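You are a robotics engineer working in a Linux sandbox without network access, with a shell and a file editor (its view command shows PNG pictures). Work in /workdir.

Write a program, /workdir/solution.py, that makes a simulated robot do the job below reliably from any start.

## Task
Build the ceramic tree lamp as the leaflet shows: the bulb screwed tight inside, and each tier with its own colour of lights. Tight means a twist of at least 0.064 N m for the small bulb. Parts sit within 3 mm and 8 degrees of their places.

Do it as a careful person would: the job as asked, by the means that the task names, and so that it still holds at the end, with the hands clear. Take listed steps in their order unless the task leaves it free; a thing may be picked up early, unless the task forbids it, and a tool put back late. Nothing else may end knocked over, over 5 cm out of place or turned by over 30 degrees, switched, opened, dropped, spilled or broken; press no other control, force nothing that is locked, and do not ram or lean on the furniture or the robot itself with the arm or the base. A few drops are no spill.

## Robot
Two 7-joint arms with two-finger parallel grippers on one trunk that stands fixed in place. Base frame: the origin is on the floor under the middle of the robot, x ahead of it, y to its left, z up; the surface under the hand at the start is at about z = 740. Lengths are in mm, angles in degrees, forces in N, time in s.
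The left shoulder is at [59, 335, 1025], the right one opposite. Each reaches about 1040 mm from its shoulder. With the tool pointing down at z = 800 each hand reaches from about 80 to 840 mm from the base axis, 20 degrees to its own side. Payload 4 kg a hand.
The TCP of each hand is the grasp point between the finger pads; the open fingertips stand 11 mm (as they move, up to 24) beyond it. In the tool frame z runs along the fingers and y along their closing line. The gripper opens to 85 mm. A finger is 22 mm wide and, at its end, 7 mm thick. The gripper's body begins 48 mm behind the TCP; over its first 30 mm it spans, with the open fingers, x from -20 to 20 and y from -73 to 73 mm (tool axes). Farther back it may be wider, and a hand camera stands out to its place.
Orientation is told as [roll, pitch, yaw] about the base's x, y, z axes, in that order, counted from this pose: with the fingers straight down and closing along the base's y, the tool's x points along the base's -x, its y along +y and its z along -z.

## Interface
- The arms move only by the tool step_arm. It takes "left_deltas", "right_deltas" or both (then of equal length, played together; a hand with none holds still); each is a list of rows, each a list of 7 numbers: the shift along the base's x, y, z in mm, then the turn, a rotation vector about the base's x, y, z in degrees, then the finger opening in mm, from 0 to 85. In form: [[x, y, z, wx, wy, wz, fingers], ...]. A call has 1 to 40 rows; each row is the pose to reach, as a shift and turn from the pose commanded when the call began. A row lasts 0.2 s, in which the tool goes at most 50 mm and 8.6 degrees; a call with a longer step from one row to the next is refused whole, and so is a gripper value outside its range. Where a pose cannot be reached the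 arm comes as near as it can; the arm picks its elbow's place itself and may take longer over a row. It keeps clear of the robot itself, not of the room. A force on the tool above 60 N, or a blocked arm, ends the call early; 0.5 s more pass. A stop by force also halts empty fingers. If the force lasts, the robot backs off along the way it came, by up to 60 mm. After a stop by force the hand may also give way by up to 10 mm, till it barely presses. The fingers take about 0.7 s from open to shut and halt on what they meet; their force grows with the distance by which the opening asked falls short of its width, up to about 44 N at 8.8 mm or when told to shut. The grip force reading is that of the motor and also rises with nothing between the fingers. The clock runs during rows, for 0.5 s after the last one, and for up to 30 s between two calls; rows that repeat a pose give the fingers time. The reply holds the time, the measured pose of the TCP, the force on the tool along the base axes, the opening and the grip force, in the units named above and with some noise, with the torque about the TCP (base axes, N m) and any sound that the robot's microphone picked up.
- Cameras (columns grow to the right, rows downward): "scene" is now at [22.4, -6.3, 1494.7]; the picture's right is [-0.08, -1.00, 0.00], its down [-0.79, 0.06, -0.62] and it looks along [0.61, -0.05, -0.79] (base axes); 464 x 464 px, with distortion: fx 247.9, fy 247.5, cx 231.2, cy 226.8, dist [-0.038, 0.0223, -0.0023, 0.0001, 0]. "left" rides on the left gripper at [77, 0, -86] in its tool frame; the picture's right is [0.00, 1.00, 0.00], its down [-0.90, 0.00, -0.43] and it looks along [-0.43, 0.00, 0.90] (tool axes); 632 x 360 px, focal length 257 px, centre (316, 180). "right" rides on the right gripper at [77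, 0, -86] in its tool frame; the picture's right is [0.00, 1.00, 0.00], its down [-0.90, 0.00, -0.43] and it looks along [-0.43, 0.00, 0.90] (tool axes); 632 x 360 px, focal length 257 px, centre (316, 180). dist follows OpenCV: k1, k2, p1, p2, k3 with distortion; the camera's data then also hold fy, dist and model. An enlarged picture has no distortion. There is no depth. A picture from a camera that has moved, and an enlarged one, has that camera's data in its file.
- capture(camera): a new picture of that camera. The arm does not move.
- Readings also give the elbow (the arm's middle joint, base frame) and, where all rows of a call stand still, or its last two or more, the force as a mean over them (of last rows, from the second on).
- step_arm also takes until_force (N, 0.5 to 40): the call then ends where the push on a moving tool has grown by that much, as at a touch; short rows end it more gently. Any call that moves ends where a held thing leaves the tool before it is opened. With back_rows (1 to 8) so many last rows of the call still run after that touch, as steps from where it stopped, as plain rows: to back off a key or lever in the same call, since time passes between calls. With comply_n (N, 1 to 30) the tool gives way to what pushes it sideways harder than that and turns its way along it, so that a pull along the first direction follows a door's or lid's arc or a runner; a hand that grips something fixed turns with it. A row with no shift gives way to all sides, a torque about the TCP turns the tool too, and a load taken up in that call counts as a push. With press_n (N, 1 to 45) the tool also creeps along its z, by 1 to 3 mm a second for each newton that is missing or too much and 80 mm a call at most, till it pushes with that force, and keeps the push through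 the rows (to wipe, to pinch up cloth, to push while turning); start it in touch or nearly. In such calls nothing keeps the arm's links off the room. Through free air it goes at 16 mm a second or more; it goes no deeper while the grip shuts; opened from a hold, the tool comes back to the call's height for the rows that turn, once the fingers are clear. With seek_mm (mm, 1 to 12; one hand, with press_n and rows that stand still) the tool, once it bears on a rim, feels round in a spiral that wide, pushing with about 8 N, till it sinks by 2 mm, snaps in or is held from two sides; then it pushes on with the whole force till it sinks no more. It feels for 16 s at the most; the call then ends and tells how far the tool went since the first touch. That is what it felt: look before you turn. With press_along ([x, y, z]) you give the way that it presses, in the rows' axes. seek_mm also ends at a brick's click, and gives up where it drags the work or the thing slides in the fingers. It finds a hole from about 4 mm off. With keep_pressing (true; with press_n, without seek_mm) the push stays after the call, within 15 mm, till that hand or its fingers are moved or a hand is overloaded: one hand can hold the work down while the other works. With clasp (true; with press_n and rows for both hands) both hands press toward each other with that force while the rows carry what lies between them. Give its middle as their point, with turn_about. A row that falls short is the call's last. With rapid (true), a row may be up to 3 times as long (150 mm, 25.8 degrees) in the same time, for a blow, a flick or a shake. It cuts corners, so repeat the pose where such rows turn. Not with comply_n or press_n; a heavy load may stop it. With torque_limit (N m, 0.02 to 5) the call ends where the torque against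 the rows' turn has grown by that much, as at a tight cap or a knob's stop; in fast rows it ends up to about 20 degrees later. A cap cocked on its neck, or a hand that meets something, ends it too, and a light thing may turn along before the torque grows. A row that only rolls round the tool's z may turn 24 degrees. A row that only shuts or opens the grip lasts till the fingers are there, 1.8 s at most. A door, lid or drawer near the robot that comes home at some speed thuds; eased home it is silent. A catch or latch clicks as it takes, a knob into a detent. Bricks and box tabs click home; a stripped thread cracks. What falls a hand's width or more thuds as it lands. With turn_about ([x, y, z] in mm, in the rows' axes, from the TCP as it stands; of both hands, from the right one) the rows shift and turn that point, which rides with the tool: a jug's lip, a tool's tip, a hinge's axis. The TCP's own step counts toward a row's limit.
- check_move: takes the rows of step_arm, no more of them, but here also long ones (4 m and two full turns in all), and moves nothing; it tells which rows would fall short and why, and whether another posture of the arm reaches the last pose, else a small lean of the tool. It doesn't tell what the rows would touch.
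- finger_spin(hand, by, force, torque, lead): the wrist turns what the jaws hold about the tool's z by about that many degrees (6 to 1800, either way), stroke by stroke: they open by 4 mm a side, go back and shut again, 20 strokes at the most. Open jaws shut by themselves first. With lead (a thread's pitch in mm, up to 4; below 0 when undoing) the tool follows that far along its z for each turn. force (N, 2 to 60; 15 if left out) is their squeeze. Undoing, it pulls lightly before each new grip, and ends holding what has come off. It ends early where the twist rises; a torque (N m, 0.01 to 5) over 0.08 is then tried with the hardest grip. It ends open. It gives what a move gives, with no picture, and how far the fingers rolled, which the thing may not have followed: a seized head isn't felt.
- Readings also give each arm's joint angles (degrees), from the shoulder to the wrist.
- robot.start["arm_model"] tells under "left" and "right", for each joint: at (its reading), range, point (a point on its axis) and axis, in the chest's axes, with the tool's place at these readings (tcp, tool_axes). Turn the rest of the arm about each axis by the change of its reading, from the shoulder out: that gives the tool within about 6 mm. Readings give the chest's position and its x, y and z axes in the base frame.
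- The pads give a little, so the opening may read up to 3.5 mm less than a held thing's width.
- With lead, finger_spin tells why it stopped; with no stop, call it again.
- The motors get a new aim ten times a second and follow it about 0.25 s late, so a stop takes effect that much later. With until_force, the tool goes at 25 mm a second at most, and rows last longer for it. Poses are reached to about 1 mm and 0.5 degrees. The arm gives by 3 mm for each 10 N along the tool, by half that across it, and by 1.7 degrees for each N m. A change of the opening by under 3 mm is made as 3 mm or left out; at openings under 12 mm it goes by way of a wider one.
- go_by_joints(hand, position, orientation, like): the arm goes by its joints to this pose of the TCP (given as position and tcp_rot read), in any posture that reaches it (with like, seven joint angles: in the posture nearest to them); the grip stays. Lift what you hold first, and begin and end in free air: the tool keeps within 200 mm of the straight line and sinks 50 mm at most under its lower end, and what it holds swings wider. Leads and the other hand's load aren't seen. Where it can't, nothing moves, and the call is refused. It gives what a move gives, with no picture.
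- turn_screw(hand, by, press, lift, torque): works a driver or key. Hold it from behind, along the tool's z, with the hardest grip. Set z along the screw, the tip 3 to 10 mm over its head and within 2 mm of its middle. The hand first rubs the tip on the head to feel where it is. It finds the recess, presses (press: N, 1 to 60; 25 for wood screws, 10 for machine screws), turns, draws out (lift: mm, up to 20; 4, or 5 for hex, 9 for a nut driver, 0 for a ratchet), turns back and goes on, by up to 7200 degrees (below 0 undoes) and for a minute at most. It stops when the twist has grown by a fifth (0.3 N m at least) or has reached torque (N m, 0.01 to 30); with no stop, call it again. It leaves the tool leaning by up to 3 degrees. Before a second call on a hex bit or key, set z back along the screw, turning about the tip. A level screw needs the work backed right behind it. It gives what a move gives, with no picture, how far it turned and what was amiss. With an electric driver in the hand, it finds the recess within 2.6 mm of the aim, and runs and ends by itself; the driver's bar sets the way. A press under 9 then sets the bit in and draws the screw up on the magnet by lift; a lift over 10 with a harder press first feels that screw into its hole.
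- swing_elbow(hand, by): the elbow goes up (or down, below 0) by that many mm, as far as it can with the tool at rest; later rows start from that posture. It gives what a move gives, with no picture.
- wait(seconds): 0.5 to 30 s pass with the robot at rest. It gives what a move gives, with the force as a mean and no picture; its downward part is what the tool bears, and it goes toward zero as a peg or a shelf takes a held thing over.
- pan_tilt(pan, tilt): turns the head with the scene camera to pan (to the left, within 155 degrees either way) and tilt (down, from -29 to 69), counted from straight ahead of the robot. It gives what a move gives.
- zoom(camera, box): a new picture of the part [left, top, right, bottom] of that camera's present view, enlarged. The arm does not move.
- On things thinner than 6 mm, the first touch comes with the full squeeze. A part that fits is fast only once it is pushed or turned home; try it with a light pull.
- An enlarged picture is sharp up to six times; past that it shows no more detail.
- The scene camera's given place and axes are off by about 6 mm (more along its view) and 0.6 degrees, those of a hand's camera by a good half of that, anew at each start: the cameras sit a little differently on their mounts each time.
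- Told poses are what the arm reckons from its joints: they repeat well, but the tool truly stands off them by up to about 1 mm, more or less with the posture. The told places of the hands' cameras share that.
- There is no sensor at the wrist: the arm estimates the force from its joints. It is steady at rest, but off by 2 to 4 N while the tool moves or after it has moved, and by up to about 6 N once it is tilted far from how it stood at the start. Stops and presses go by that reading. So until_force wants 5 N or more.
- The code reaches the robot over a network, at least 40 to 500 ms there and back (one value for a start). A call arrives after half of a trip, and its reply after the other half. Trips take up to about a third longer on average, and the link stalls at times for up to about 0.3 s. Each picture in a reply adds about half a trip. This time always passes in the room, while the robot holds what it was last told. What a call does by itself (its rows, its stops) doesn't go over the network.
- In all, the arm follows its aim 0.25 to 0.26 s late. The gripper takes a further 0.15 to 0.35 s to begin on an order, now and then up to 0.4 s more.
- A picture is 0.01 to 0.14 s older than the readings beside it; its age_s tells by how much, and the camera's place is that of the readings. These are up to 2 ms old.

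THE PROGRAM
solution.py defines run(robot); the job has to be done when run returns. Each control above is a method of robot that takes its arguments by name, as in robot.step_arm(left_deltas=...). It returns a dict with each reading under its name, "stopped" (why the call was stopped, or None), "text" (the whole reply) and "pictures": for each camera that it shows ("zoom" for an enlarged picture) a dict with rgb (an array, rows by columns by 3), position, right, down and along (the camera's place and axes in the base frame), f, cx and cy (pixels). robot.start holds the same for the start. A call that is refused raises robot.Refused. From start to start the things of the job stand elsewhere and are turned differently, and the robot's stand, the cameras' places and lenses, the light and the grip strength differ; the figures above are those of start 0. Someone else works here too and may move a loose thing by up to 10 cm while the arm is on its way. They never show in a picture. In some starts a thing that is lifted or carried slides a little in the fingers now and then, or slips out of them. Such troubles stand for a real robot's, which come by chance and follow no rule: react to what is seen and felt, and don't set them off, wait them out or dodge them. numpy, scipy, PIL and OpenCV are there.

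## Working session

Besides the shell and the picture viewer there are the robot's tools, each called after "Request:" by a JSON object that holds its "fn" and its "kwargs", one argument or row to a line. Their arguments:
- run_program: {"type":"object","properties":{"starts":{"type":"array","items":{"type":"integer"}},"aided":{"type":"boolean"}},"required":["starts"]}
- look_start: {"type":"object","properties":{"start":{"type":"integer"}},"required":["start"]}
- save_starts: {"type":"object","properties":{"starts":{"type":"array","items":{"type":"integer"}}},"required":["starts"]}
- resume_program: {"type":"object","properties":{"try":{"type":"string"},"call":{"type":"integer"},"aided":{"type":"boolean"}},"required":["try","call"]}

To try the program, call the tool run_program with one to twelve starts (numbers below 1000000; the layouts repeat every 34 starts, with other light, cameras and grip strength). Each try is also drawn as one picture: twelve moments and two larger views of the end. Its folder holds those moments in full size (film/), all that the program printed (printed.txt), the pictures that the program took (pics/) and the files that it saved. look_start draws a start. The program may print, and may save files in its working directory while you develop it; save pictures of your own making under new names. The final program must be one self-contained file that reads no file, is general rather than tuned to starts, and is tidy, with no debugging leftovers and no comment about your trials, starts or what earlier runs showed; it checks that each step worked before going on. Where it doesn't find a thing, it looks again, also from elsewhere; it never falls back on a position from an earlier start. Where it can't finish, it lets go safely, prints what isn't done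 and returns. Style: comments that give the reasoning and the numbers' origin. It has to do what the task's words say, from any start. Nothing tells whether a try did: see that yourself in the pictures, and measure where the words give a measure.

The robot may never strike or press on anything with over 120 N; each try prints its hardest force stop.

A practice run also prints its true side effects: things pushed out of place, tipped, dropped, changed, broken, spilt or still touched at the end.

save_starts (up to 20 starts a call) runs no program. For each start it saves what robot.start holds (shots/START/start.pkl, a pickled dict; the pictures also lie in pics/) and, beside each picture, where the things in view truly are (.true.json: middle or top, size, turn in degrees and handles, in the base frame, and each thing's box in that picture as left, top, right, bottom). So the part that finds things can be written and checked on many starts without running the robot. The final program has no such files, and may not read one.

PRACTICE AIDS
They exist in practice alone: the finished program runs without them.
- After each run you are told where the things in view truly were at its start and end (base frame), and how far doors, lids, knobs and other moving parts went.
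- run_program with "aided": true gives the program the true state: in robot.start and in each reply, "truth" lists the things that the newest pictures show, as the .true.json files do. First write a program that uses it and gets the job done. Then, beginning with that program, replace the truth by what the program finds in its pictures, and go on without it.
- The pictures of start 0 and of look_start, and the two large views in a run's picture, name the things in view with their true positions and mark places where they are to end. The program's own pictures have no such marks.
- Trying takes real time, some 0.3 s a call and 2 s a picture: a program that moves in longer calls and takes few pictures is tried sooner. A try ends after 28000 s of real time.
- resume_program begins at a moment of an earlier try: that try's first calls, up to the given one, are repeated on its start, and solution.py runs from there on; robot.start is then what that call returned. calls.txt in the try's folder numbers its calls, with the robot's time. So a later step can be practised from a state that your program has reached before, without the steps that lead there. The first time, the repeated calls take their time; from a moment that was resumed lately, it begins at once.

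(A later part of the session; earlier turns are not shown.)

Request:
{"fn": "run_program", "kwargs": {
  "starts": [368,362,367,370,371,372,373,341,342,343,349,351]
}}

```text
start 368: the program ran to its end; ended at 1311 s after 629 calls; force stops 0; side effects: none; picture: runs/029_start368/film.png
truly, at the start (base frame, mm): lamp base middle [668.0, -83.0, 763.0], turned -137.0 degrees; large tree tier middle [808.0, 23.0, 770.0], turned -130.0 degrees; red twist light middle [740.0, 244.0, 758.0], turned 105.0 degrees; red twist light middle [386.0, -163.0, 758.0], turned -101.0 degrees; red twist light middle [427.0, -17.0, 758.0], turned -66.0 degrees; red twist light middle [749.0, -148.0, 758.0], turned 179.0 degrees; medium tree tier middle [534.0, -202.0, 769.0], turned -133.0 degrees; yellow twist light middle [676.0, 207.0, 758.0], turned -78.0 degrees; yellow twist light middle [323.0, -205.0, 758.0], turned -116.0 degrees; yellow twist light middle [327.0, -131.0, 758.0], turned -172.0 degrees; yellow twist light middle [773.0, 225.0, 758.0], turned 30.0 degrees; small tree tier middle [419.0, -266.0, 768.0], turned 44.0 degrees; blue twist light middle [503.0, 60.0, 758.0], turned -59.0 degrees; blue twist light middle [620.0, -1.0, 758.0], turned 32.0 degrees; blue twist light middle [680.0, -195.0, 758.0], turned -144.0 degrees; blue twist light middle [708.0, -176.0, 758.0], turned 160.0 degrees
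truly, at the end (base frame, mm): lamp base middle [667.0, -84.0, 763.0], turned -139.0 degrees; large tree tier middle [666.0, -84.0, 804.0], turned -140.0 degrees; red twist light middle [719.0, -39.0, 801.0], turned -165.0 degrees; red twist light middle [613.0, -129.0, 801.0], turned -101.0 degrees; red twist light middle [621.0, -31.0, 801.0], turned -54.0 degrees; medium tree tier middle [666.0, -83.0, 851.0], turned -140.0 degrees; yellow twist light middle [671.0, -32.0, 849.0], turned 30.0 degrees; yellow twist light middle [662.0, -135.0, 849.0], turned 122.0 degrees; yellow twist light middle [615.0, -79.0, 849.0], turned 156.0 degrees; yellow twist light middle [718.0, -88.0, 849.0], turned -30.0 degrees; small tree tier middle [666.0, -83.0, 896.0], turned 40.0 degrees; blue twist light middle [689.0, -110.0, 895.0], turned -74.0 degrees; blue twist light middle [693.0, -60.0, 895.0], turned 27.0 degrees; blue twist light middle [639.0, -106.0, 895.0], turned -162.0 degrees; blue twist light middle [643.0, -56.0, 895.0], turned 36.0 degrees; tree tip middle [666.0, -84.0, 933.0], turned -140.0 degrees

start 362: the program ran to its end; ended at 1007 s after 539 calls; force stops 0; side effects: none; picture: runs/029_start362/film.png
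truly, at the start (base frame, mm): lamp base middle [470.0, 255.0, 763.0], turned -90.0 degrees; large tree tier middle [504.0, 455.0, 770.0], turned 38.0 degrees; red twist light middle [403.0, 149.0, 758.0], turned -10.0 degrees; red twist light middle [349.0, 190.0, 765.0], turned -90.0 degrees; red twist light middle [541.0, 143.0, 758.0], turned 68.0 degrees; red twist light middle [249.0, 14.0, 758.0], turned -166.0 degrees; medium tree tier middle [497.0, -4.0, 769.0], turned -14.0 degrees; yellow twist light middle [306.0, 319.0, 765.0], turned -90.0 degrees; yellow twist light middle [608.0, 252.0, 758.0], turned -62.0 degrees; yellow twist light middle [258.0, 65.0, 758.0], turned 105.0 degrees; yellow twist light middle [267.0, 344.0, 758.0], turned 146.0 degrees; small tree tier middle [341.0, -29.0, 768.0], turned -47.0 degrees; blue twist light middle [585.0, 135.0, 758.0], turned 35.0 degrees; blue twist light middle [555.0, 296.0, 758.0], turned -56.0 degrees; blue twist light middle [267.0, 304.0, 758.0], turned -16.0 degrees; blue twist light middle [472.0, 166.0, 758.0], turned -61.0 degrees
truly, at the end (base frame, mm): lamp base middle [469.0, 254.0, 763.0], turned -95.0 degrees; large tree tier middle [469.0, 255.0, 804.0], turned -4.0 degrees; red twist light middle [400.0, 260.0, 801.0], turned -12.0 degrees; red twist light middle [539.0, 250.0, 801.0], turned 64.0 degrees; medium tree tier middle [469.0, 254.0, 851.0], turned -3.0 degrees; yellow twist light middle [430.0, 220.0, 849.0], turned -46.0 degrees; small tree tier middle [470.0, 255.0, 896.0], turned -4.0 degrees; blue twist light middle [472.0, 290.0, 895.0], turned -14.0 degrees; blue twist light middle [467.0, 219.0, 895.0], turned 166.0 degrees; blue twist light middle [434.0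, 257.0, 895.0], turned -155.0 degrees; tree tip middle [470.0, 255.0, 933.0], turned 86.0 degrees; star middle [470.0, 256.0, 970.0], turned -94.0 degrees

start 367: the program ran to its end; ended at 465 s after 192 calls; force stops 0; side effects: none; picture: runs/029_start367/film.png
truly, at the start (base frame, mm): lamp base middle [520.0, 255.0, 763.0], turned -90.0 degrees; large tree tier middle [555.0, 433.0, 770.0], turned -69.0 degrees; red twist light middle [315.0, 404.0, 758.0], turned -76.0 degrees; red twist light middle [543.0, 166.0, 758.0], turned -94.0 degrees; red twist light middle [322.0, 501.0, 758.0], turned -3.0 degrees; red twist light middle [341.0, 545.0, 758.0], turned -156.0 degrees; medium tree tier middle [539.0, 68.0, 769.0], turned -96.0 degrees; yellow twist light middle [321.0, 470.0, 758.0], turned -158.0 degrees; yellow twist light middle [305.0, 138.0, 758.0], turned 103.0 degrees; yellow twist light middle [494.0, -52.0, 758.0], turned -10.0 degrees; yellow twist light middle [440.0, 563.0, 758.0], turned -28.0 degrees; small tree tier middle [395.0, -7.0, 768.0], turned -83.0 degrees; blue twist light middle [303.0, 313.0, 758.0], turned -56.0 degrees; blue twist light middle [625.0, 265.0, 758.0], turned 92.0 degrees; blue twist light middle [448.0, 118.0, 758.0], turned 6.0 degrees; blue twist light middle [314.0, 195.0, 758.0], turned 164.0 degrees
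truly, at the end (base frame, mm): lamp base middle [518.0, 257.0, 763.0], turned -93.0 degrees; large tree tier middle [518.0, 258.0, 804.0], turned -93.0 degrees; red twist light middle [315.0, 404.0, 758.0], turned -76.0 degrees; red twist light middle [543.0, 166.0, 758.0], turned -94.0 degrees; red twist light middle [322.0, 501.0, 758.0], turned -3.0 degrees; red twist light middle [341.0, 545.0, 758.0], turned -156.0 degrees; medium tree tier middle [539.0, 68.0, 769.0], turned -96.0 degrees; yellow twist light middle [321.0, 470.0, 758.0], turned -158.0 degrees; yellow twist light middle [305.0, 138.0, 758.0], turned 103.0 degrees; yellow twist light middle [440.0, 563.0, 758.0], turned -28.0 degrees; small tree tier middle [395.0, -7.0, 768.0], turned -83.0 degrees; blue twist light middle [303.0, 313.0, 758.0], turned -56.0 degrees; blue twist light middle [625.0, 265.0, 758.0], turned 92.0 degrees; blue twist light middle [314.0, 195.0, 758.0], turned 164.0 degrees; tree tip middle [395.0, 506.0, 761.0], turned -90.0 degrees; star middle [377.0, 93.0, 774.0], turned -90.0 degrees

start 370: the program ran to its end; ended at 1007 s after 553 calls; force stops 0; side effects: none; picture: runs/029_start370/film.png
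truly, at the start (base frame, mm): lamp base middle [604.0, -210.0, 763.0], turned -135.0 degrees; large tree tier middle [743.0, -87.0, 770.0], turned 63.0 degrees; red twist light middle [676.0, 41.0, 758.0], turned -36.0 degrees; red twist light middle [381.0, -122.0, 758.0], turned -141.0 degrees; red twist light middle [433.0, -73.0, 758.0], turned 179.0 degrees; red twist light middle [621.0, -323.0, 758.0], turned 76.0 degrees; medium tree tier middle [484.0, -381.0, 769.0], turned 180.0 degrees; yellow twist light middle [544.0, 46.0, 758.0], turned 34.0 degrees; yellow twist light middle [477.0, -230.0, 758.0], turned -167.0 degrees; yellow twist light middle [393.0, -306.0, 758.0], turned 136.0 degrees; yellow twist light middle [446.0, -255.0, 758.0], turned 15.0 degrees; small tree tier middle [313.0, -331.0, 768.0], turned -135.0 degrees; blue twist light middle [485.0, -13.0, 758.0], turned -14.0 degrees; blue twist light middle [517.0, 14.0, 758.0], turned -136.0 degrees; tree tip middle [631.0, 80.0, 761.0], turned 137.0 degrees; star middle [368.0, -236.0, 774.0], turned -135.0 degrees
truly, at the end (base frame, mm): lamp base middle [603.0, -210.0, 763.0], turned -149.0 degrees; large tree tier middle [603.0, -211.0, 804.0], turned 30.0 degrees; red twist light middle [543.0, -246.0, 801.0], turned -33.0 degrees; red twist light middle [568.0, -151.0, 801.0], turned -156.0 degrees; red twist light middle [639.0, -271.0, 801.0], turned 164.0 degrees; red twist light middle [664.0, -176.0, 801.0], turned 60.0 degrees; medium tree tier middle [604.0, -210.0, 851.0], turned -149.0 degrees; yellow twist light middle [591.0, -260.0, 849.0], turned 60.0 degrees; yellow twist light middle [654.0, -223.0, 849.0], turned -152.0 degrees; yellow twist light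 middle [553.0, -198.0, 849.0], turned 15.0 degrees; small tree tier middle [603.0, -210.0, 896.0], turned -149.0 degrees; blue twist light middle [572.0, -228.0, 895.0], turned -15.0 degrees; blue twist light middle [622.0, -241.0, 895.0], turned 178.0 degrees; tree tip middle [603.0, -211.0, 933.0], turned 121.0 degrees; star middle [603.0, -211.0, 970.0], turned -149.0 degrees; small bulb middle [603.0, -210.0, 800.0], turned -165.0 degrees

start 371: the program ran to its end; ended at 902 s after 514 calls; force stops 0; side effects: none; picture: runs/029_start371/film.png
truly, at the start (base frame, mm): lamp base middle [654.0, -223.0, 763.0], turned -135.0 degrees; large tree tier middle [849.0, -96.0, 770.0], turned -142.0 degrees; red twist light middle [488.0, -103.0, 758.0], turned -108.0 degrees; red twist light middle [696.0, -107.0, 758.0], turned -26.0 degrees; red twist light middle [753.0, -255.0, 758.0], turned -43.0 degrees; red twist light middle [801.0, 31.0, 758.0], turned -115.0 degrees; medium tree tier middle [532.0, -339.0, 769.0], turned 49.0 degrees; yellow twist light middle [813.0, -231.0, 758.0], turned -132.0 degrees; yellow twist light middle [416.0, -329.0, 758.0], turned 40.0 degrees; yellow twist light middle [759.0, -28.0, 758.0], turned 132.0 degrees; yellow twist light middle [591.0, 12.0, 758.0], turned -132.0 degrees; small tree tier middle [351.0, -279.0, 768.0], turned 143.0 degrees; blue twist light middle [464.0, -123.0, 758.0], turned 11.0 degrees; blue twist light middle [729.0, -312.0, 758.0], turned 117.0 degrees; blue twist light middle [511.0, -71.0, 758.0], turned -150.0 degrees; blue twist light middle [627.0, -425.0, 758.0], turned -74.0 degrees
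truly, at the end (base frame, mm): lamp base middle [653.0, -223.0, 763.0], turned -151.0 degrees; large tree tier middle [653.0, -223.0, 804.0], turned -151.0 degrees; red twist light middle [592.0, -257.0, 801.0], turned -63.0 degrees; red twist light middle [713.0, -189.0, 801.0], turned -10.0 degrees; red twist light middle [687.0, -284.0, 801.0], turned -88.0 degrees; red twist light middle [619.0, -162.0, 801.0], turned -176.0 degrees; medium tree tier middle [654.0, -223.0, 851.0], turned 29.0 degrees; yellow twist light middle [604.0, -210.0, 849.0], turned 25.0 degrees; yellow twist light middle [668.0, -174.0, 849.0], turned -1.0 degrees; yellow twist light middle [703.0, -238.0, 849.0], turned -120.0 degrees; small tree tier middle [653.0, -224.0, 896.0], turned 119.0 degrees; blue twist light middle [671.0, -255.0, 895.0], turned -3.0 degrees; blue twist light middle [622.0, -241.0, 895.0], turned -172.0 degrees; blue twist light middle [636.0, -193.0, 895.0], turned -180.0 degrees; blue twist light middle [684.0, -206.0, 895.0], turned -44.0 degrees; tree tip middle [653.0, -224.0, 933.0], turned -151.0 degrees

start 372: the program ran to its end; ended at 1127 s after 681 calls; force stops 0; side effects: none; picture: runs/029_start372/film.png
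truly, at the start (base frame, mm): lamp base middle [683.0, -189.0, 763.0], turned -140.0 degrees; large tree tier middle [844.0, -92.0, 770.0], turned -129.0 degrees; red twist light middle [667.0, 95.0, 758.0], turned 27.0 degrees; red twist light middle [516.0, -74.0, 758.0], turned 59.0 degrees; red twist light middle [487.0, -95.0, 758.0], turned -91.0 degrees; red twist light middle [929.0, 3.0, 758.0], turned 110.0 degrees; medium tree tier middle [573.0, -301.0, 769.0], turned -127.0 degrees; yellow twist light middle [751.0, 107.0, 758.0], turned 62.0 degrees; yellow twist light middle [532.0, -46.0, 758.0], turned -65.0 degrees; yellow twist light middle [426.0, -346.0, 758.0], turned -15.0 degrees; yellow twist light middle [595.0, 24.0, 758.0], turned 137.0 degrees; small tree tier middle [366.0, -291.0, 768.0], turned -142.0 degrees; blue twist light middle [588.0, -56.0, 765.0], turned -135.0 degrees; blue twist light middle [515.0, -382.0, 758.0], turned -6.0 degrees; blue twist light middle [639.0, 52.0, 758.0], turned 168.0 degrees; blue twist light middle [471.0, -334.0, 758.0], turned -85.0 degrees
truly, at the end (base frame, mm): lamp base middle [682.0, -185.0, 763.0], turned -147.0 degrees; large tree tier middle [682.0, -186.0, 804.0], turned 123.0 degrees; red twist light middle [721.0, -244.0, 801.0], turned -31.0 degrees; red twist light middle [624.0, -224.0, 801.0], turned 134.0 degrees; red twist light middle [644.0, -128.0, 801.0], turned -90.0 degrees; red twist light middle [741.0, -148.0, 801.0], turned 62.0 degrees; medium tree tier middle [682.0, -186.0, 851.0], turned -146.0 degrees; yellow twist light middle [672.0, -237.0, 849.0], turned 118.0 degrees; yellow twist light middle [692.0, -135.0, 849.0], turned -154.0 degrees; yellow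 twist light middle [632.0, -176.0, 849.0], turned -35.0 degrees; yellow twist light middle [733.0, -196.0, 849.0], turned 124.0 degrees; small tree tier middle [682.0, -187.0, 896.0], turned -147.0 degrees; blue twist light middle [663.0, -157.0, 895.0], turned -44.0 degrees; blue twist light middle [653.0, -206.0, 895.0], turned 35.0 degrees; blue twist light middle [713.0, -167.0, 895.0], turned -118.0 degrees; blue twist light middle [702.0, -217.0, 895.0], turned -142.0 degrees

start 373: the program ran to its end; ended at 1278 s after 641 calls; force stops 0; side effects: none; picture: runs/029_start373/film.png
truly, at the start (base frame, mm): lamp base middle [669.0, -80.0, 763.0], turned 65.0 degrees; large tree tier middle [789.0, 71.0, 770.0], turned -55.0 degrees; red twist light middle [676.0, 294.0, 758.0], turned 9.0 degrees; red twist light middle [650.0, 224.0, 758.0], turned -111.0 degrees; red twist light middle [496.0, -104.0, 758.0], turned 143.0 degrees; medium tree tier middle [514.0, -226.0, 769.0], turned -137.0 degrees; yellow twist light middle [591.0, 237.0, 758.0], turned -29.0 degrees; yellow twist light middle [397.0, -233.0, 758.0], turned -38.0 degrees; yellow twist light middle [624.0, 54.0, 758.0], turned -169.0 degrees; small tree tier middle [326.0, -180.0, 768.0], turned -38.0 degrees; blue twist light middle [679.0, 180.0, 758.0], turned 17.0 degrees; blue twist light middle [462.0, 87.0, 758.0], turned 30.0 degrees; blue twist light middle [708.0, 272.0, 758.0], turned 16.0 degrees; tree tip middle [729.0, 213.0, 761.0], turned -127.0 degrees; star middle [403.0, -59.0, 774.0], turned -135.0 degrees; small bulb middle [510.0, 155.0, 751.0], turned -167.0 degrees
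truly, at the end (base frame, mm): lamp base middle [669.0, -84.0, 763.0], turned 61.0 degrees; large tree tier middle [669.0, -84.0, 804.0], turned -28.0 degrees; red twist light middle [703.0, -22.0, 801.0], turned 117.0 degrees; red twist light middle [730.0, -117.0, 801.0], turned -19.0 degrees; red twist light middle [608.0, -51.0, 801.0], turned 148.0 degrees; medium tree tier middle [669.0, -84.0, 851.0], turned -119.0 degrees; yellow twist light middle [719.0, -70.0, 849.0], turned -59.0 degrees; yellow twist light middle [619.0, -98.0, 849.0], turned -152.0 degrees; small tree tier middle [669.0, -84.0, 896.0], turned -30.0 degrees; blue twist light middle [699.0, -102.0, 895.0], turned -62.0 degrees; blue twist light middle [638.0, -66.0, 895.0], turned -138.0 degrees; blue twist light middle [687.0, -53.0, 895.0], turned 29.0 degrees; tree tip middle [668.0, -84.0, 933.0], turned -120.0 degrees; star middle [668.0, -84.0, 970.0], turned 61.0 degrees; small bulb middle [669.0, -84.0, 800.0], turned -32.0 degrees

start 341: the program ran to its end; ended at 1093 s after 577 calls; force stops 0; side effects: none; picture: runs/029_start341/film.png
truly, at the start (base frame, mm): lamp base middle [721.0, -227.0, 763.0], turned -39.0 degrees; large tree tier middle [865.0, -80.0, 770.0], turned 42.0 degrees; red twist light middle [694.0, 72.0, 758.0], turned -16.0 degrees; red twist light middle [508.0, -63.0, 758.0], turned 168.0 degrees; red twist light middle [455.0, -136.0, 758.0], turned -176.0 degrees; red twist light middle [627.0, -176.0, 758.0], turned -147.0 degrees; medium tree tier middle [556.0, -350.0, 769.0], turned 148.0 degrees; yellow twist light middle [546.0, -18.0, 758.0], turned 104.0 degrees; yellow twist light middle [392.0,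 -179.0, 758.0], turned -74.0 degrees; yellow twist light middle [585.0, -8.0, 758.0], turned -23.0 degrees; yellow twist light middle [616.0, -258.0, 758.0], turned 114.0 degrees; small tree tier middle [358.0, -308.0, 768.0], turned -134.0 degrees; blue twist light middle [689.0, 124.0, 758.0], turned 21.0 degrees; blue twist light middle [331.0, -238.0, 758.0], turned 65.0 degrees; blue twist light middle [754.0, 106.0, 758.0], turned -158.0 degrees; blue twist light middle [494.0, -430.0, 758.0], turned 144.0 degrees
truly, at the end (base frame, mm): lamp base middle [719.0, -229.0, 763.0], turned -44.0 degrees; large tree tier middle [720.0, -229.0, 804.0], turned 46.0 degrees; red twist light middle [768.0, -178.0, 801.0], turned -14.0 degrees; red twist light middle [671.0, -279.0, 801.0], turned -164.0 degrees; red twist light middle [770.0, -277.0, 801.0], turned 170.0 degrees; red twist light middle [670.0, -180.0, 801.0], turned -172.0 degrees; medium tree tier middle [720.0, -228.0, 851.0], turned 136.0 degrees; yellow twist light middle [669.0, -230.0, 849.0], turned 74.0 degrees; yellow twist light middle [719.0, -177.0, 849.0], turned 18.0 degrees; yellow twist light middle [722.0, -280.0, 849.0], turned -66.0 degrees; yellow twist light middle [772.0, -227.0, 849.0], turned 132.0 degrees; small tree tier middle [721.0, -228.0, 896.0], turned -44.0 degrees; blue twist light middle [746.0, -202.0, 895.0], turned 40.0 degrees; blue twist light middle [695.0, -204.0, 895.0], turned 179.0 degrees; blue twist light middle [747.0, -253.0, 895.0], turned 175.0 degrees; blue twist light middle [696.0, -254.0, 895.0], turned 18.0 degrees

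start 342: the program ran to its end; ended at 1021 s after 530 calls; force stops 0; side effects: none; picture: runs/029_start342/film.png
truly, at the start (base frame, mm): lamp base middle [689.0, -187.0, 763.0], turned -135.0 degrees; large tree tier middle [852.0, -88.0, 770.0], turned -134.0 degrees; red twist light middle [775.0, 142.0, 758.0], turned 101.0 degrees; red twist light middle [474.0, -91.0, 758.0], turned 55.0 degrees; red twist light middle [352.0, -287.0, 758.0], turned 6.0 degrees; medium tree tier middle [573.0, -301.0, 769.0], turned -127.0 degrees; yellow twist light middle [729.0, -287.0, 758.0], turned 75.0 degrees; yellow twist light middle [624.0, 49.0, 758.0], turned 87.0 degrees; yellow twist light middle [587.0, -173.0, 758.0], turned 114.0 degrees; yellow twist light middle [540.0, -28.0, 758.0], turned 155.0 degrees; small tree tier middle [433.0, -356.0, 768.0], turned -64.0 degrees; blue twist light middle [577.0, 11.0, 758.0], turned -101.0 degrees; blue twist light middle [366.0, -223.0, 758.0], turned -53.0 degrees; blue twist light middle [428.0, -247.0, 758.0], turned 85.0 degrees; blue twist light middle [389.0, -203.0, 758.0], turned -74.0 degrees; tree tip middle [778.0, 62.0, 761.0], turned -140.0 degrees
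truly, at the end (base frame, mm): lamp base middle [689.0, -189.0, 763.0], turned -139.0 degrees; large tree tier middle [689.0, -189.0, 804.0], turned -139.0 degrees; red twist light middle [735.0, -241.0, 801.0], turned 131.0 degrees; red twist light middle [636.0, -235.0, 801.0], turned 56.0 degrees; red twist light middle [643.0, -136.0, 801.0], turned -40.0 degrees; medium tree tier middle [689.0, -188.0, 851.0], turned -139.0 degrees; yellow twist light middle [692.0, -137.0, 849.0], turned 45.0 degrees; yellow twist light middle [686.0, -240.0, 849.0], turned 13.0 degrees; yellow twist light middle [741.0, -191.0, 849.0], turned 157.0 degrees; yellow twist light middle [637.0, -185.0, 849.0], turned 152.0 degrees; small tree tier middle [689.0, -188.0, 896.0], turned -50.0 degrees; blue twist light middle [666.0, -160.0, 895.0], turned -179.0 degrees; blue twist light middle [716.0, -164.0, 895.0], turned -23.0 degrees; blue twist light middle [661.0, -211.0, 895.0], turned 115.0 degrees; blue twist light middle [712.0, -215.0, 895.0], turned 46.0 degrees; tree tip middle [688.0, -188.0, 933.0], turned -141.0 degrees

start 343: the program ran to its end; ended at 1173 s after 513 calls; force stops 0; side effects: none; picture: runs/029_start343/film.png
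truly, at the start (base frame, mm): lamp base middle [715.0, -133.0, 763.0], turned -142.0 degrees; large tree tier middle [859.0, 0.0, 770.0], turned 25.0 degrees; red twist light middle [477.0, -42.0, 758.0], turned -88.0 degrees; red twist light middle [602.0, 93.0, 758.0], turned -167.0 degrees; red twist light middle [512.0, 3.0, 758.0], turned -106.0 degrees; red twist light middle [654.0, 156.0, 758.0], turned 10.0 degrees; medium tree tier middle [594.0, -248.0, 769.0], turned -141.0 degrees; yellow twist light middle [540.0, 20.0, 758.0], turned -53.0 degrees; yellow twist light middle [651.0, -42.0, 758.0], turned 141.0 degrees; yellow twist light middle [411.0, -89.0, 758.0], turned 109.0 degrees; yellow twist light middle [747.0, 123.0, 758.0], turned 158.0 degrees; small tree tier middle [407.0, -225.0, 768.0], turned -47.0 degrees; blue twist light middle [715.0, 144.0, 758.0], turned -122.0 degrees; blue twist light middle [395.0, -141.0, 758.0], turned 51.0 degrees; blue twist light middle [744.0, 223.0, 758.0], turned 12.0 degrees; blue twist light middle [528.0, -107.0, 765.0], turned -135.0 degrees
truly, at the end (base frame, mm): lamp base middle [715.0, -132.0, 763.0], turned -147.0 degrees; large tree tier middle [714.0, -132.0, 804.0], turned -57.0 degrees; red twist light middle [655.0, -170.0, 801.0], turned -43.0 degrees; red twist light middle [676.0, -74.0, 801.0], turned -168.0 degrees; red twist light middle [752.0, -191.0, 801.0], turned -120.0 degrees; red twist light middle [772.0, -95.0, 801.0], turned 59.0 degrees; medium tree tier middle [714.0, -132.0, 851.0], turned -57.0 degrees; yellow twist light middle [765.0, -142.0, 849.0], turned -26.0 degrees; yellow twist light middle [703.0, -182.0, 849.0], turned 86.0 degrees; yellow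 twist light middle [663.0, -121.0, 849.0], turned 94.0 degrees; yellow twist light middle [724.0, -81.0, 849.0], turned -167.0 degrees; small tree tier middle [713.0, -132.0, 896.0], turned -56.0 degrees; blue twist light middle [715.0, 144.0, 758.0], turned -122.0 degrees; blue twist light middle [693.0, -102.0, 895.0], turned 140.0 degrees; blue twist light middle [744.0, 223.0, 758.0], turned 12.0 degrees; blue twist light middle [598.0, -245.0, 746.0], turned -108.0 degrees

start 349: the program ran to its end; ended at 1005 s after 540 calls; force stops 0; side effects: none; picture: runs/029_start349/film.png
truly, at the start (base frame, mm): lamp base middle [605.0, -112.0, 763.0], turned -130.0 degrees; large tree tier middle [776.0, -4.0, 770.0], turned -140.0 degrees; red twist light middle [654.0, 146.0, 758.0], turned -139.0 degrees; red twist light middle [631.0, -253.0, 758.0], turned 46.0 degrees; red twist light middle [395.0, -200.0, 758.0], turned -83.0 degrees; red twist light middle [318.0, -172.0, 758.0], turned -105.0 degrees; medium tree tier middle [506.0, -254.0, 769.0], turned -134.0 degrees; yellow twist light middle [442.0, 6.0, 758.0], turned 162.0 degrees; yellow twist light middle [477.0, 39.0, 758.0], turned -104.0 degrees; yellow twist light middle [383.0, -40.0, 758.0], turned -44.0 degrees; yellow twist light middle [828.0, 94.0, 758.0], turned 140.0 degrees; small tree tier middle [374.0, -302.0, 768.0], turned -131.0 degrees; blue twist light middle [668.0, 216.0, 758.0], turned -59.0 degrees; blue twist light middle [507.0, 80.0, 758.0], turned -29.0 degrees; blue twist light middle [337.0, -208.0, 758.0], turned -12.0 degrees; blue twist light middle [346.0, -152.0, 758.0], turned 28.0 degrees
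truly, at the end (base frame, mm): lamp base middle [605.0, -111.0, 763.0], turned -134.0 degrees; large tree tier middle [605.0, -112.0, 804.0], turned -134.0 degrees; red twist light middle [555.0, -63.0, 801.0], turned -168.0 degrees; red twist light middle [557.0, -162.0, 801.0], turned 45.0 degrees; red twist light middle [653.0, -62.0, 801.0], turned -67.0 degrees; red twist light middle [655.0, -160.0, 801.0], turned -165.0 degrees; medium tree tier middle [605.0, -111.0, 851.0], turned -134.0 degrees; yellow twist light middle [656.0, -110.0, 849.0], turned 177.0 degrees; yellow twist light middle [604.0, -59.0, 849.0], turned -178.0 degrees; yellow twist light middle [553.0, -112.0, 849.0], turned -88.0 degrees; yellow twist light middle [605.0, -163.0, 849.0], turned -144.0 degrees; small tree tier middle [604.0, -111.0, 896.0], turned -134.0 degrees; blue twist light middle [578.0, -86.0, 895.0], turned -90.0 degrees; blue twist light middle [579.0, -137.0, 895.0], turned -29.0 degrees; blue twist light middle [630.0, -136.0, 895.0], turned -88.0 degrees; blue twist light middle [629.0, -85.0, 895.0], turned 43.0 degrees

start 351: the program ran to its end; ended at 1097 s after 536 calls; force stops 0; side effects: none; picture: runs/029_start351/film.png
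truly, at the start (base frame, mm): lamp base middle [468.0, 267.0, 763.0], turned -92.0 degrees; large tree tier middle [523.0, 443.0, 770.0], turned -86.0 degrees; red twist light middle [466.0, 553.0, 758.0], turned 128.0 degrees; red twist light middle [597.0, 262.0, 758.0], turned 147.0 degrees; red twist light middle [291.0, 548.0, 758.0], turned 76.0 degrees; red twist light middle [258.0, 43.0, 758.0], turned -44.0 degrees; medium tree tier middle [497.0, 101.0, 769.0], turned -6.0 degrees; yellow twist light middle [398.0, 373.0, 758.0], turned -103.0 degrees; yellow twist light middle [247.0, 88.0, 758.0], turned 113.0 degrees; yellow twist light middle [275.0, 517.0, 758.0], turned 179.0 degrees; yellow twist light middle [255.0, 200.0, 758.0], turned 90.0 degrees; small tree tier middle [351.0, -4.0, 768.0], turned -84.0 degrees; blue twist light middle [261.0, 480.0, 758.0], turned 116.0 degrees; blue twist light middle [290.0, -85.0, 758.0], turned 28.0 degrees; blue twist light middle [584.0, 213.0, 758.0], turned -156.0 degrees; blue twist light middle [439.0, -11.0, 758.0], turned -90.0 degrees
truly, at the end (base frame, mm): lamp base middle [466.0, 272.0, 763.0], turned -135.0 degrees; large tree tier middle [465.0, 272.0, 804.0], turned -45.0 degrees; red twist light middle [515.0, 321.0, 801.0], turned 132.0 degrees; red twist light middle [515.0, 222.0, 801.0], turned 164.0 degrees; medium tree tier middle [465.0, 272.0, 851.0], turned -46.0 degrees; yellow twist light middle [466.0, 324.0, 849.0], turned -164.0 degrees; yellow twist light middle [465.0, 220.0, 849.0], turned 81.0 degrees; yellow twist light middle [413.0, 272.0, 849.0], turned -44.0 degrees; small tree tier middle [465.0, 271.0, 896.0], turned -45.0 degrees; blue twist light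 middle [440.0, 246.0, 895.0], turned -51.0 degrees; blue twist light middle [491.0, 246.0, 895.0], turned 42.0 degrees; blue twist light middle [440.0, 297.0, 895.0], turned 173.0 degrees; tree tip middle [466.0, 272.0, 933.0], turned 45.0 degrees; star middle [466.0, 272.0, 970.0], turned -136.0 degrees; small bulb middle [466.0, 272.0, 800.0], turned -96.0 degrees
```

```bash
cd /workdir; python3 dev/sum.py 029 30 | grep -v -e " gripped " -e straighten -e REACH | cut -c1-170
```

```text
029_start341 BUILT  1090 END real 926.41 cpu 118.11 stopovers 2 cal ['0.13', '0.13']
     red@181 #38 hover 0.64 [-1.2 -0.1 -5.3] [0.0 3.5 0.0] 9.70
     medium@204 468    STOP step_arm stopped in row 4 (right hand): the held thing left the tool; the commanded pose is now the measured one
     medium@204 Trying again: the right arm stopped: stopped in row 4 (right hand): the held thing left the tool; the commanded pose is now the me
     medium@204 Trying again: the medium tier has slipped out.
     blue@410 #106 hover 0.49 [-0.3 0.4 -0.3] [-0.0 1.0 0.0] 12.30
     star@544 #132 placed 0.00 0.80 [0.7 -0.2 0.0] [0.8 -0.8 0.0]
029_start342 BUILT  1016 END real 836.39 cpu 85.33 stopovers 0 cal ['0.09', '0.09']
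     base@9 Trying again: the tray or the leaflet is not in sight.
     bulb@61 take bulb left 9.55 [54.6 -16.0 -0.0] [687.5 113.9 770
029_start343 NOT BUILT  1171 END real 933.22 cpu 137.55 stopovers 1 cal ['0.12', '0.34']
     bulb@49 take bulb left 9.72 [291.4 24.0 -0.0] [695.3 216.1 769
     large@116 #12 hover 4 [-2.0 -0.6 -4.5] [-0.2 2.0 0.0] 40.00
     blue@418 1007    HEARD heard: thud
     blue@418 1007    STOP step_arm stopped in row 12 (right hand): the held thing left the tool; the commanded pose is now the measured one
     blue@418 Trying again: the right arm stopped: stopped in row 12 (right hand): the held thing left the tool; the commanded pose is now the m
     blue@418 Trying again: the blue light has slipped out.
     blue@442 Trying again: the grip on the blue light has to be chosen anew.
     blue@446 Trying again: the fingers did not close on the blue light.
     blue@467 Trying again: the grip on the blue light has to be chosen anew.
     blue@471 Trying again: the fingers did not close on the blue light.
     blue@491 1136   #107 unseen (0.50 False)
     blue@491 Trying again: the blue light is not where it was.
     blue@506 Given up: the grip on the blue light has to be chosen anew.  Not on the lamp: blue light, blue light, blue light, tip, star.
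029_start349 BUILT  1002 END real 1089.31 cpu 159.96 stopovers 1 cal ['0.16', '0.17']
     blue@437 #104 hover 0.59 [-1.0 -0.7 -0.3] [-0.0 3.0 -0.0] 12.10
029_start351 BUILT  1092 END real 1128.76 cpu 162.74 stopovers 1 cal ['0.14']
     large@114 422    STOP step_arm stopped in row 4 (left hand): the held thing left the tool; the commanded pose is now the measured one
     large@114 Trying again: the left arm stopped: stopped in row 4 (left hand): the held thing left the tool; the commanded pose is now the meas
     large@114 Trying again: the large tier has slipped out.
     tip@481 #119 hover 0 [0.0 0.0 0.0] [0.0 0.0 0.0] 18.10
029_start362 BUILT  1005 END real 1302.76 cpu 245.12 stopovers 1 cal ['0.24', '0.18']
     blue@430 #108 hover 0.46 [0.0 -0.2 -0.7] [0.0 0.0 0.0] 11.60
029_start367 NOT BUILT   464 END real 868.43 cpu 156.80 stopovers 1 cal ['0.07']
     bulb@50 #6 hover 0.42 [-0.0 0.3 -0.4] [0.0 0.0 0.0] 58.80
     bulb@50 take bulb left 9.14 [120.0 24.0 -0.0] [624.1 158.8 769
     large@110 375    STOP step_arm stopped in row 11 (left hand): the held thing left the tool; the commanded pose is now the measured one
     large@110 Trying again: the left arm stopped: stopped in row 11 (left hand): the held thing left the tool; the commanded pose is now the mea
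     large@110 Trying again: the large tier has slipped out.
     large@133 Trying again: the grip on the large tier has to be chosen anew.
     large@137 Trying again: the fingers met something on their way to the large tier.
     large@155 Trying again: the grip on the large tier has to be chosen anew.
     large@159 Trying again: the fingers met something on their way to the large tier.
     large@178 Trying again: the grip on the large tier has to be chosen anew.
     large@182 Given up: the fingers met something on their way to the large tier.  Not on the lamp: large tier, red light, red light, red light,
029_start368 BUILT  1307 END real 1345.80 cpu 229.14 stopovers 3 cal ['0.09', '0.08']
     bulb@72 143 make room large tier [769.4 43.0 740.0] 19.85
     bulb@72 take bulb left 17.63 [319.9 32.0 -0.0] [866.3 117.6 76
     red@251 Trying again: something has been moved near the red light.
029_start370 BUILT  1004 END real 1189.45 cpu 186.94 stopovers 1 cal ['0.14', '0.09']
     bulb@49 take bulb left 9.63 [165.0 -16.0 -0.0] [508.1 -275.9 7
     medium@255 593   #48 unseen (0.83 False)
     medium@255 Trying again: the medium tier is not where it was.
029_start371 BUILT   901 END real 1147.99 cpu 186.84 stopovers 1 cal ['0.16']
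     bulb@50 take bulb right 11.59 [117.3 -16.0 -0.0] [547.2 -26.4 
     tip@460 #115 hover 0 [0.0 0.0 0.0] [0.0 0.0 0.0] 17.90
029_start372 BUILT  1125 END real 959.93 cpu 102.87 stopovers 0 cal ['0.18', '0.19']
     bulb@50 #6 hover 0.09 [-0.0 0.7 -7.4] [0.0 0.0 0.0] 19.60
     bulb@50 #8 hover 0.08 [0.0 1.0 -7.6] [0.0 0.0 0.0] 19.60
     bulb@50 feel 1.7 0.0 0.0 8.81
     bulb@50 feel -1.7 0.0 0.0 8.41
     bulb@50 feel 0.9 1.5 0.0 8.31
     bulb@50 feel -0.9 -1.5 0.0 8.51
     bulb@50 feel -0.8 1.5 0.0 8.11
     bulb@50 feel 0.8 -1.5 0.0 8.31
     bulb@50 feel 3.4 0.0 0.0 8.41
     bulb@50 feel 2.8 2.0 0.0 8.61
     bulb@50 feel 1.1 3.2 0.0 8.51
     bulb@50 feel -1.1 3.2 0.0 7.81
     bulb@50 feel -2.8 2.0 0.0 8.31
     bulb@50 feel -3.4 0.0 0.0 8.71
     bulb@50 feel -2.8 -2.0 0.0 8.51
     bulb@50 feel -1.1 -3.2 0.0 8.31
     bulb@50 feel 1.1 -3.2 0.0 8.41
     bulb@50 feel 2.8 -2.0 0.0 8.41
     bulb@50 Trying again: the bulb does not go home.
     bulb@122 #9 hover 0.09 [0.0 1.0 -4.6] [0.0 0.0 0.0] 19.20
     bulb@122 #11 hover 0.07 [0.0 0.8 -5.8] [0.0 0.0 0.0] 19.20
     bulb@122 feel 1.7 0.0 0.0 8.41
     bulb@122 feel -1.7 0.0 0.0 8.31
     bulb@122 feel 0.9 1.5 0.0 8.51
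     bulb@122 feel -0.9 -1.5 0.0 8.51
     bulb@122 feel -0.8 1.5 0.0 8.21
     bulb@122 feel 0.8 -1.5 0.0 8.41
     bulb@122 feel 3.4 0.0 0.0 8.61
     bulb@122 feel 2.8 2.0 0.0 8.51
029_start373 BUILT  1275 END real 1381.64 cpu 242.59 stopovers 5 cal ['0.13', '0.13']
     tip@577 feel 1.7 0.0 0.0 9.16
     tip@577 feel -1.7 0.0 0.0 1.16
```

```bash
cd /workdir; sed -n '/== step large/,$p' runs/029_start367/log.txt | cut -c1-220 | head -60; echo; grep -n -B8 -A60 "HEARD" runs/029_start343/log.txt | cut -c1-220
```

```text
  197 == step large after call 87
  230   spin [518.5 256.3 827.4] 170.20 360.00 None
  262   spin [518.4 256.3 825.5] 170.30 360.00 None
  283   spin [519.0 257.2 825.4] -170.10 100.00 None
  289   spin [519.1 257.0 825.4] 178.00 12.00 None
  294   spin [519.0 256.8 825.4] 165.90 12.00 None
  300   spin [518.6 256.9 825.5] 154.10 12.00 None
  312   spin [519.2 256.8 825.7] -163.10 12.00 None
  317   spin [518.6 257.3 825.7] -174.80 12.00 None
  323   spin [518.5 257.1 825.7] 173.00 12.00 None
  335   spin [518.4 256.8 825.6] 168.80 1.00 the twist at the wrist rose to the torque asked for
  346   spin [518.5 256.7 825.8] 166.90 2.00 the twist at the wrist rose to the torque asked for
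  359   #12 base [517.8 256.8 740.0] -93.18
  359 == step large after call 110
  359 take large tier left 0.03 [21.2 0.0 -0.0] [556.0 433.6 812.8] 40 16.00
  363   #13 wide
  363   #14 close (0.92 True) [-0.5 -0.8 0.0] 0.02
  370   #15 gripped 4 [0.1 0.1 -0.0] [0.0 0.0 0.1] 40.00
  372 put large tier [517.8 256.8 774.0] [357.0 0.1 0.1]
  375    STOP step_arm stopped in row 11 (left hand): the held thing left the tool; the commanded pose is now the measured one
Trying again: the left arm stopped: stopped in row 11 (left hand): the held thing left the tool; the commanded pose is now the measured one.
  375 TROUBLE ([516.6 256.9 923.9] 16.80)
Trying again: the large tier has slipped out.
  376 TROUBLE ([516.9 257.0 924.3] 0.00)
  381   #16 over 17
  381 == step large after call 133
  381 take large tier left 1.72 [357.2 -8.0 -0.0] [544.9 268.7 812.7] 40 16.00
  392   #17 wide
  392   #18 close (0.82 False) [-30.6 -11.3 0.0] 0.00
Trying again: the grip on the large tier has to be chosen anew.
  392 TROUBLE ([551.8 268.2 857.3] 56.40)
  392 == step large after call 137
  392 take large tier left 0.02 [357.2 0.0 -0.0] [512.1 257.4 812.8] 40 16.00
  395   #19 wide
  395   #20 close (0.75 False) [4.9 0.8 0.0] 0.00
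  399 left_position: [516.4, 258.5, 841.7] | left_tcp_rot: [0.0, -0.1, 177.2] | left_ft_force: [-0.5, -2.0, 3.0] | left_wrist_torque: [0.17, 0.05, 0.05] | left_grip_width: 56.4 | left_grasp_force: 0.1 | left joints allow
Trying again: the fingers met something on their way to the large tier.
  401 TROUBLE ([517.2 257.7 885.8] 56.40)
  406   #21 over 17
  406 == step large after call 155
  406 take large tier left 3.72 [357.1 -8.0 -0.0] [544.9 268.7 812.7] 40 16.00
  418   #22 wide
  418   #23 close (0.82 False) [-30.7 -11.4 0.0] 0.00
Trying again: the grip on the large tier has to be chosen anew.
  418 TROUBLE ([552.4 268.4 857.8] 56.40)
  418 == step large after call 159
  418 take large tier left 0.28 [267.1 0.0 -0.0] [512.0 257.4 812.8] 40 16.00
  424   #24 wide
  424   #25 close (0.77 False) [7.8 -1.3 0.0] 0.00
  427 left_position: [520.7, 255.8, 841.6] | left_tcp_rot: [0.0, 0.1, 87.0] | left_ft_force: [0.5, -0.5, 1.6] | left_wrist_torque: [-0.17, 0.13, 0.03] | left_grip_width: 56.4 | left_grasp_force: 0.5 | left joints allow a
Trying again: the fingers met something on their way to the large tier.
  429 TROUBLE ([520.5 256.2 886.7] 56.40)
  435   #26 over 17
  435 == step large after call 178
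  435 take large tier left 5.72 [357.2 -8.0 -0.0] [544.9 268.7 812.7] 40 16.00
  448   #27 wide
  448   #28 close (0.82 False) [-30.7 -11.8 0.0] 0.00
Trying again: the grip on the large tier has to be chosen anew.
  448 TROUBLE ([551.4 269.3 857.3] 56.40)
  448 == step large after call 182

156-  976   #90 deep None [0.3 -0.5 1.0] [1.1 0.9 -1.5]
157-  982   #91 placed 0.90 0.62 [-0.5 -0.2 0.0] [-0.3 -0.5 0.0]
158-  982 == step blue after call 418
159-  982 take blue light right 2.01 [30.0 4.0 -0.0] [525.8 -107.9 788.6] 12.40 16.00
160-  992   #92 wide
161-  992   #93 close (0.75 False) [-0.1 -0.1 0.0] 0.00
162- 1001   #94 gripped 0.55 [-0.4 -1.4 0.0] [0.0 0.0 0.0] 12.40
163- 1003 put blue light [683.0 -151.5 878.3] [29.8 4.3 0.1]
164: 1007    HEARD heard: thud
165- 1007    STOP step_arm stopped in row 12 (right hand): the held thing left the tool; the commanded pose is now the measured one
166-Trying again: the right arm stopped: stopped in row 12 (right hand): the held thing left the tool; the commanded pose is now the measured one.
167- 1007 TROUBLE ([681.9 -152.1 946.6] 0.00)
168-Trying again: the blue light has slipped out.
169- 1008 TROUBLE ([681.7 -152.2 946.4] 0.00)
170- 1014   #95 over 5
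171- 1014 == step blue after call 442
172- 1014 take blue light right 4.03 [0.1 -16.0 -0.0] [593.3 -240.8 777.5] 12.40 16.00
173- 1036   #96 wide
174- 1036   #97 close (0.63 False) [-1.5 -0.6 0.0] 0.00
175-Trying again: the grip on the blue light has to be chosen anew.
176- 1036 TROUBLE ([605.6 -241.0 821.0] 28.80)
177- 1036 == step blue after call 446
178- 1036 take blue light right 3.33 [0.1 -16.0 -0.0] [613.2 -244.5 777.5] 12.40 16.00
179- 1047   #98 wide
180- 1047   #99 close (0.63 False) [-0.2 0.0 0.0] 0.00
181- 1054 right_position: [614.8, -244.9, 778.6] | right_tcp_rot: [0.0, -15.9, -179.9] | right_ft_force: [-0.3, 0.4, -1.8] | right_mean force: [-0.12, 0.26, -1.8] | right_wrist_torque: [-0.06, 0.11, 0.06] | right_grip_wi
182-Trying again: the fingers did not close on the blue light.
183- 1058 TROUBLE ([627.1 -245.2 820.6] 28.80)
184- 1064   #100 over 5
185- 1064 == step blue after call 467
186- 1064 take blue light right 4.13 [330.1 -16.0 -0.0] [592.6 -243.5 777.5] 12.40 16.00
187- 1086   #101 wide
188- 1086   #102 close (0.63 False) [-0.8 1.3 0.0] 0.00
189-Trying again: the grip on the blue light has to be chosen anew.
190- 1086 TROUBLE ([602.8 -249.5 820.8] 28.80)
191- 1086 == step blue after call 471
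192- 1086 take blue light right 3.43 [330.1 -16.0 -0.0] [611.7 -252.9 777.5] 12.40 16.00
193- 1098   #103 wide
194- 1098   #104 close (0.61 False) [-0.1 0.1 0.0] 0.00
195- 1104 right_position: [612.8, -254.3, 778.2] | right_tcp_rot: [0.0, -16.0, 150.2] | right_ft_force: [-0.1, 1.1, -0.6] | right_mean force: [-0.06, 1.08, -0.81] | right_wrist_torque: [-0.07, 0.1, 0.17] | right_grip_wid
196-Trying again: the fingers did not close on the blue light.
197- 1108 TROUBLE ([623.8 -260.4 821.1] 28.80)
198- 1114   #105 over 5
199- 1114 == step blue after call 491
200- 1114 take blue light right 4.14 [30.1 -4.0 -0.0] [589.2 -240.1 778.1] 12.40 16.00
201- 1136   #106 wide
202- 1136   #107 unseen (0.50 False)
203-Trying again: the blue light is not where it was.
204- 1136 TROUBLE ([591.4 -238.6 823.4] 28.80)
205- 1143   #108 over 5
206- 1143 == step blue after call 506
207- 1143 take blue light right 4.23 [300.1 -16.0 -0.0] [590.6 -245.4 777.5] 12.40 16.00
208- 1164   #109 wide
209- 1164   #110 close (0.59 False) [14.5 -17.0 0.0] 0.00
210-Given up: the grip on the blue light has to be chosen anew.  Not on the lamp: blue light, blue light, blue light, tip, star.
211- 1171 END real 933.22 cpu 137.55
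212- 1171   #111 end
```

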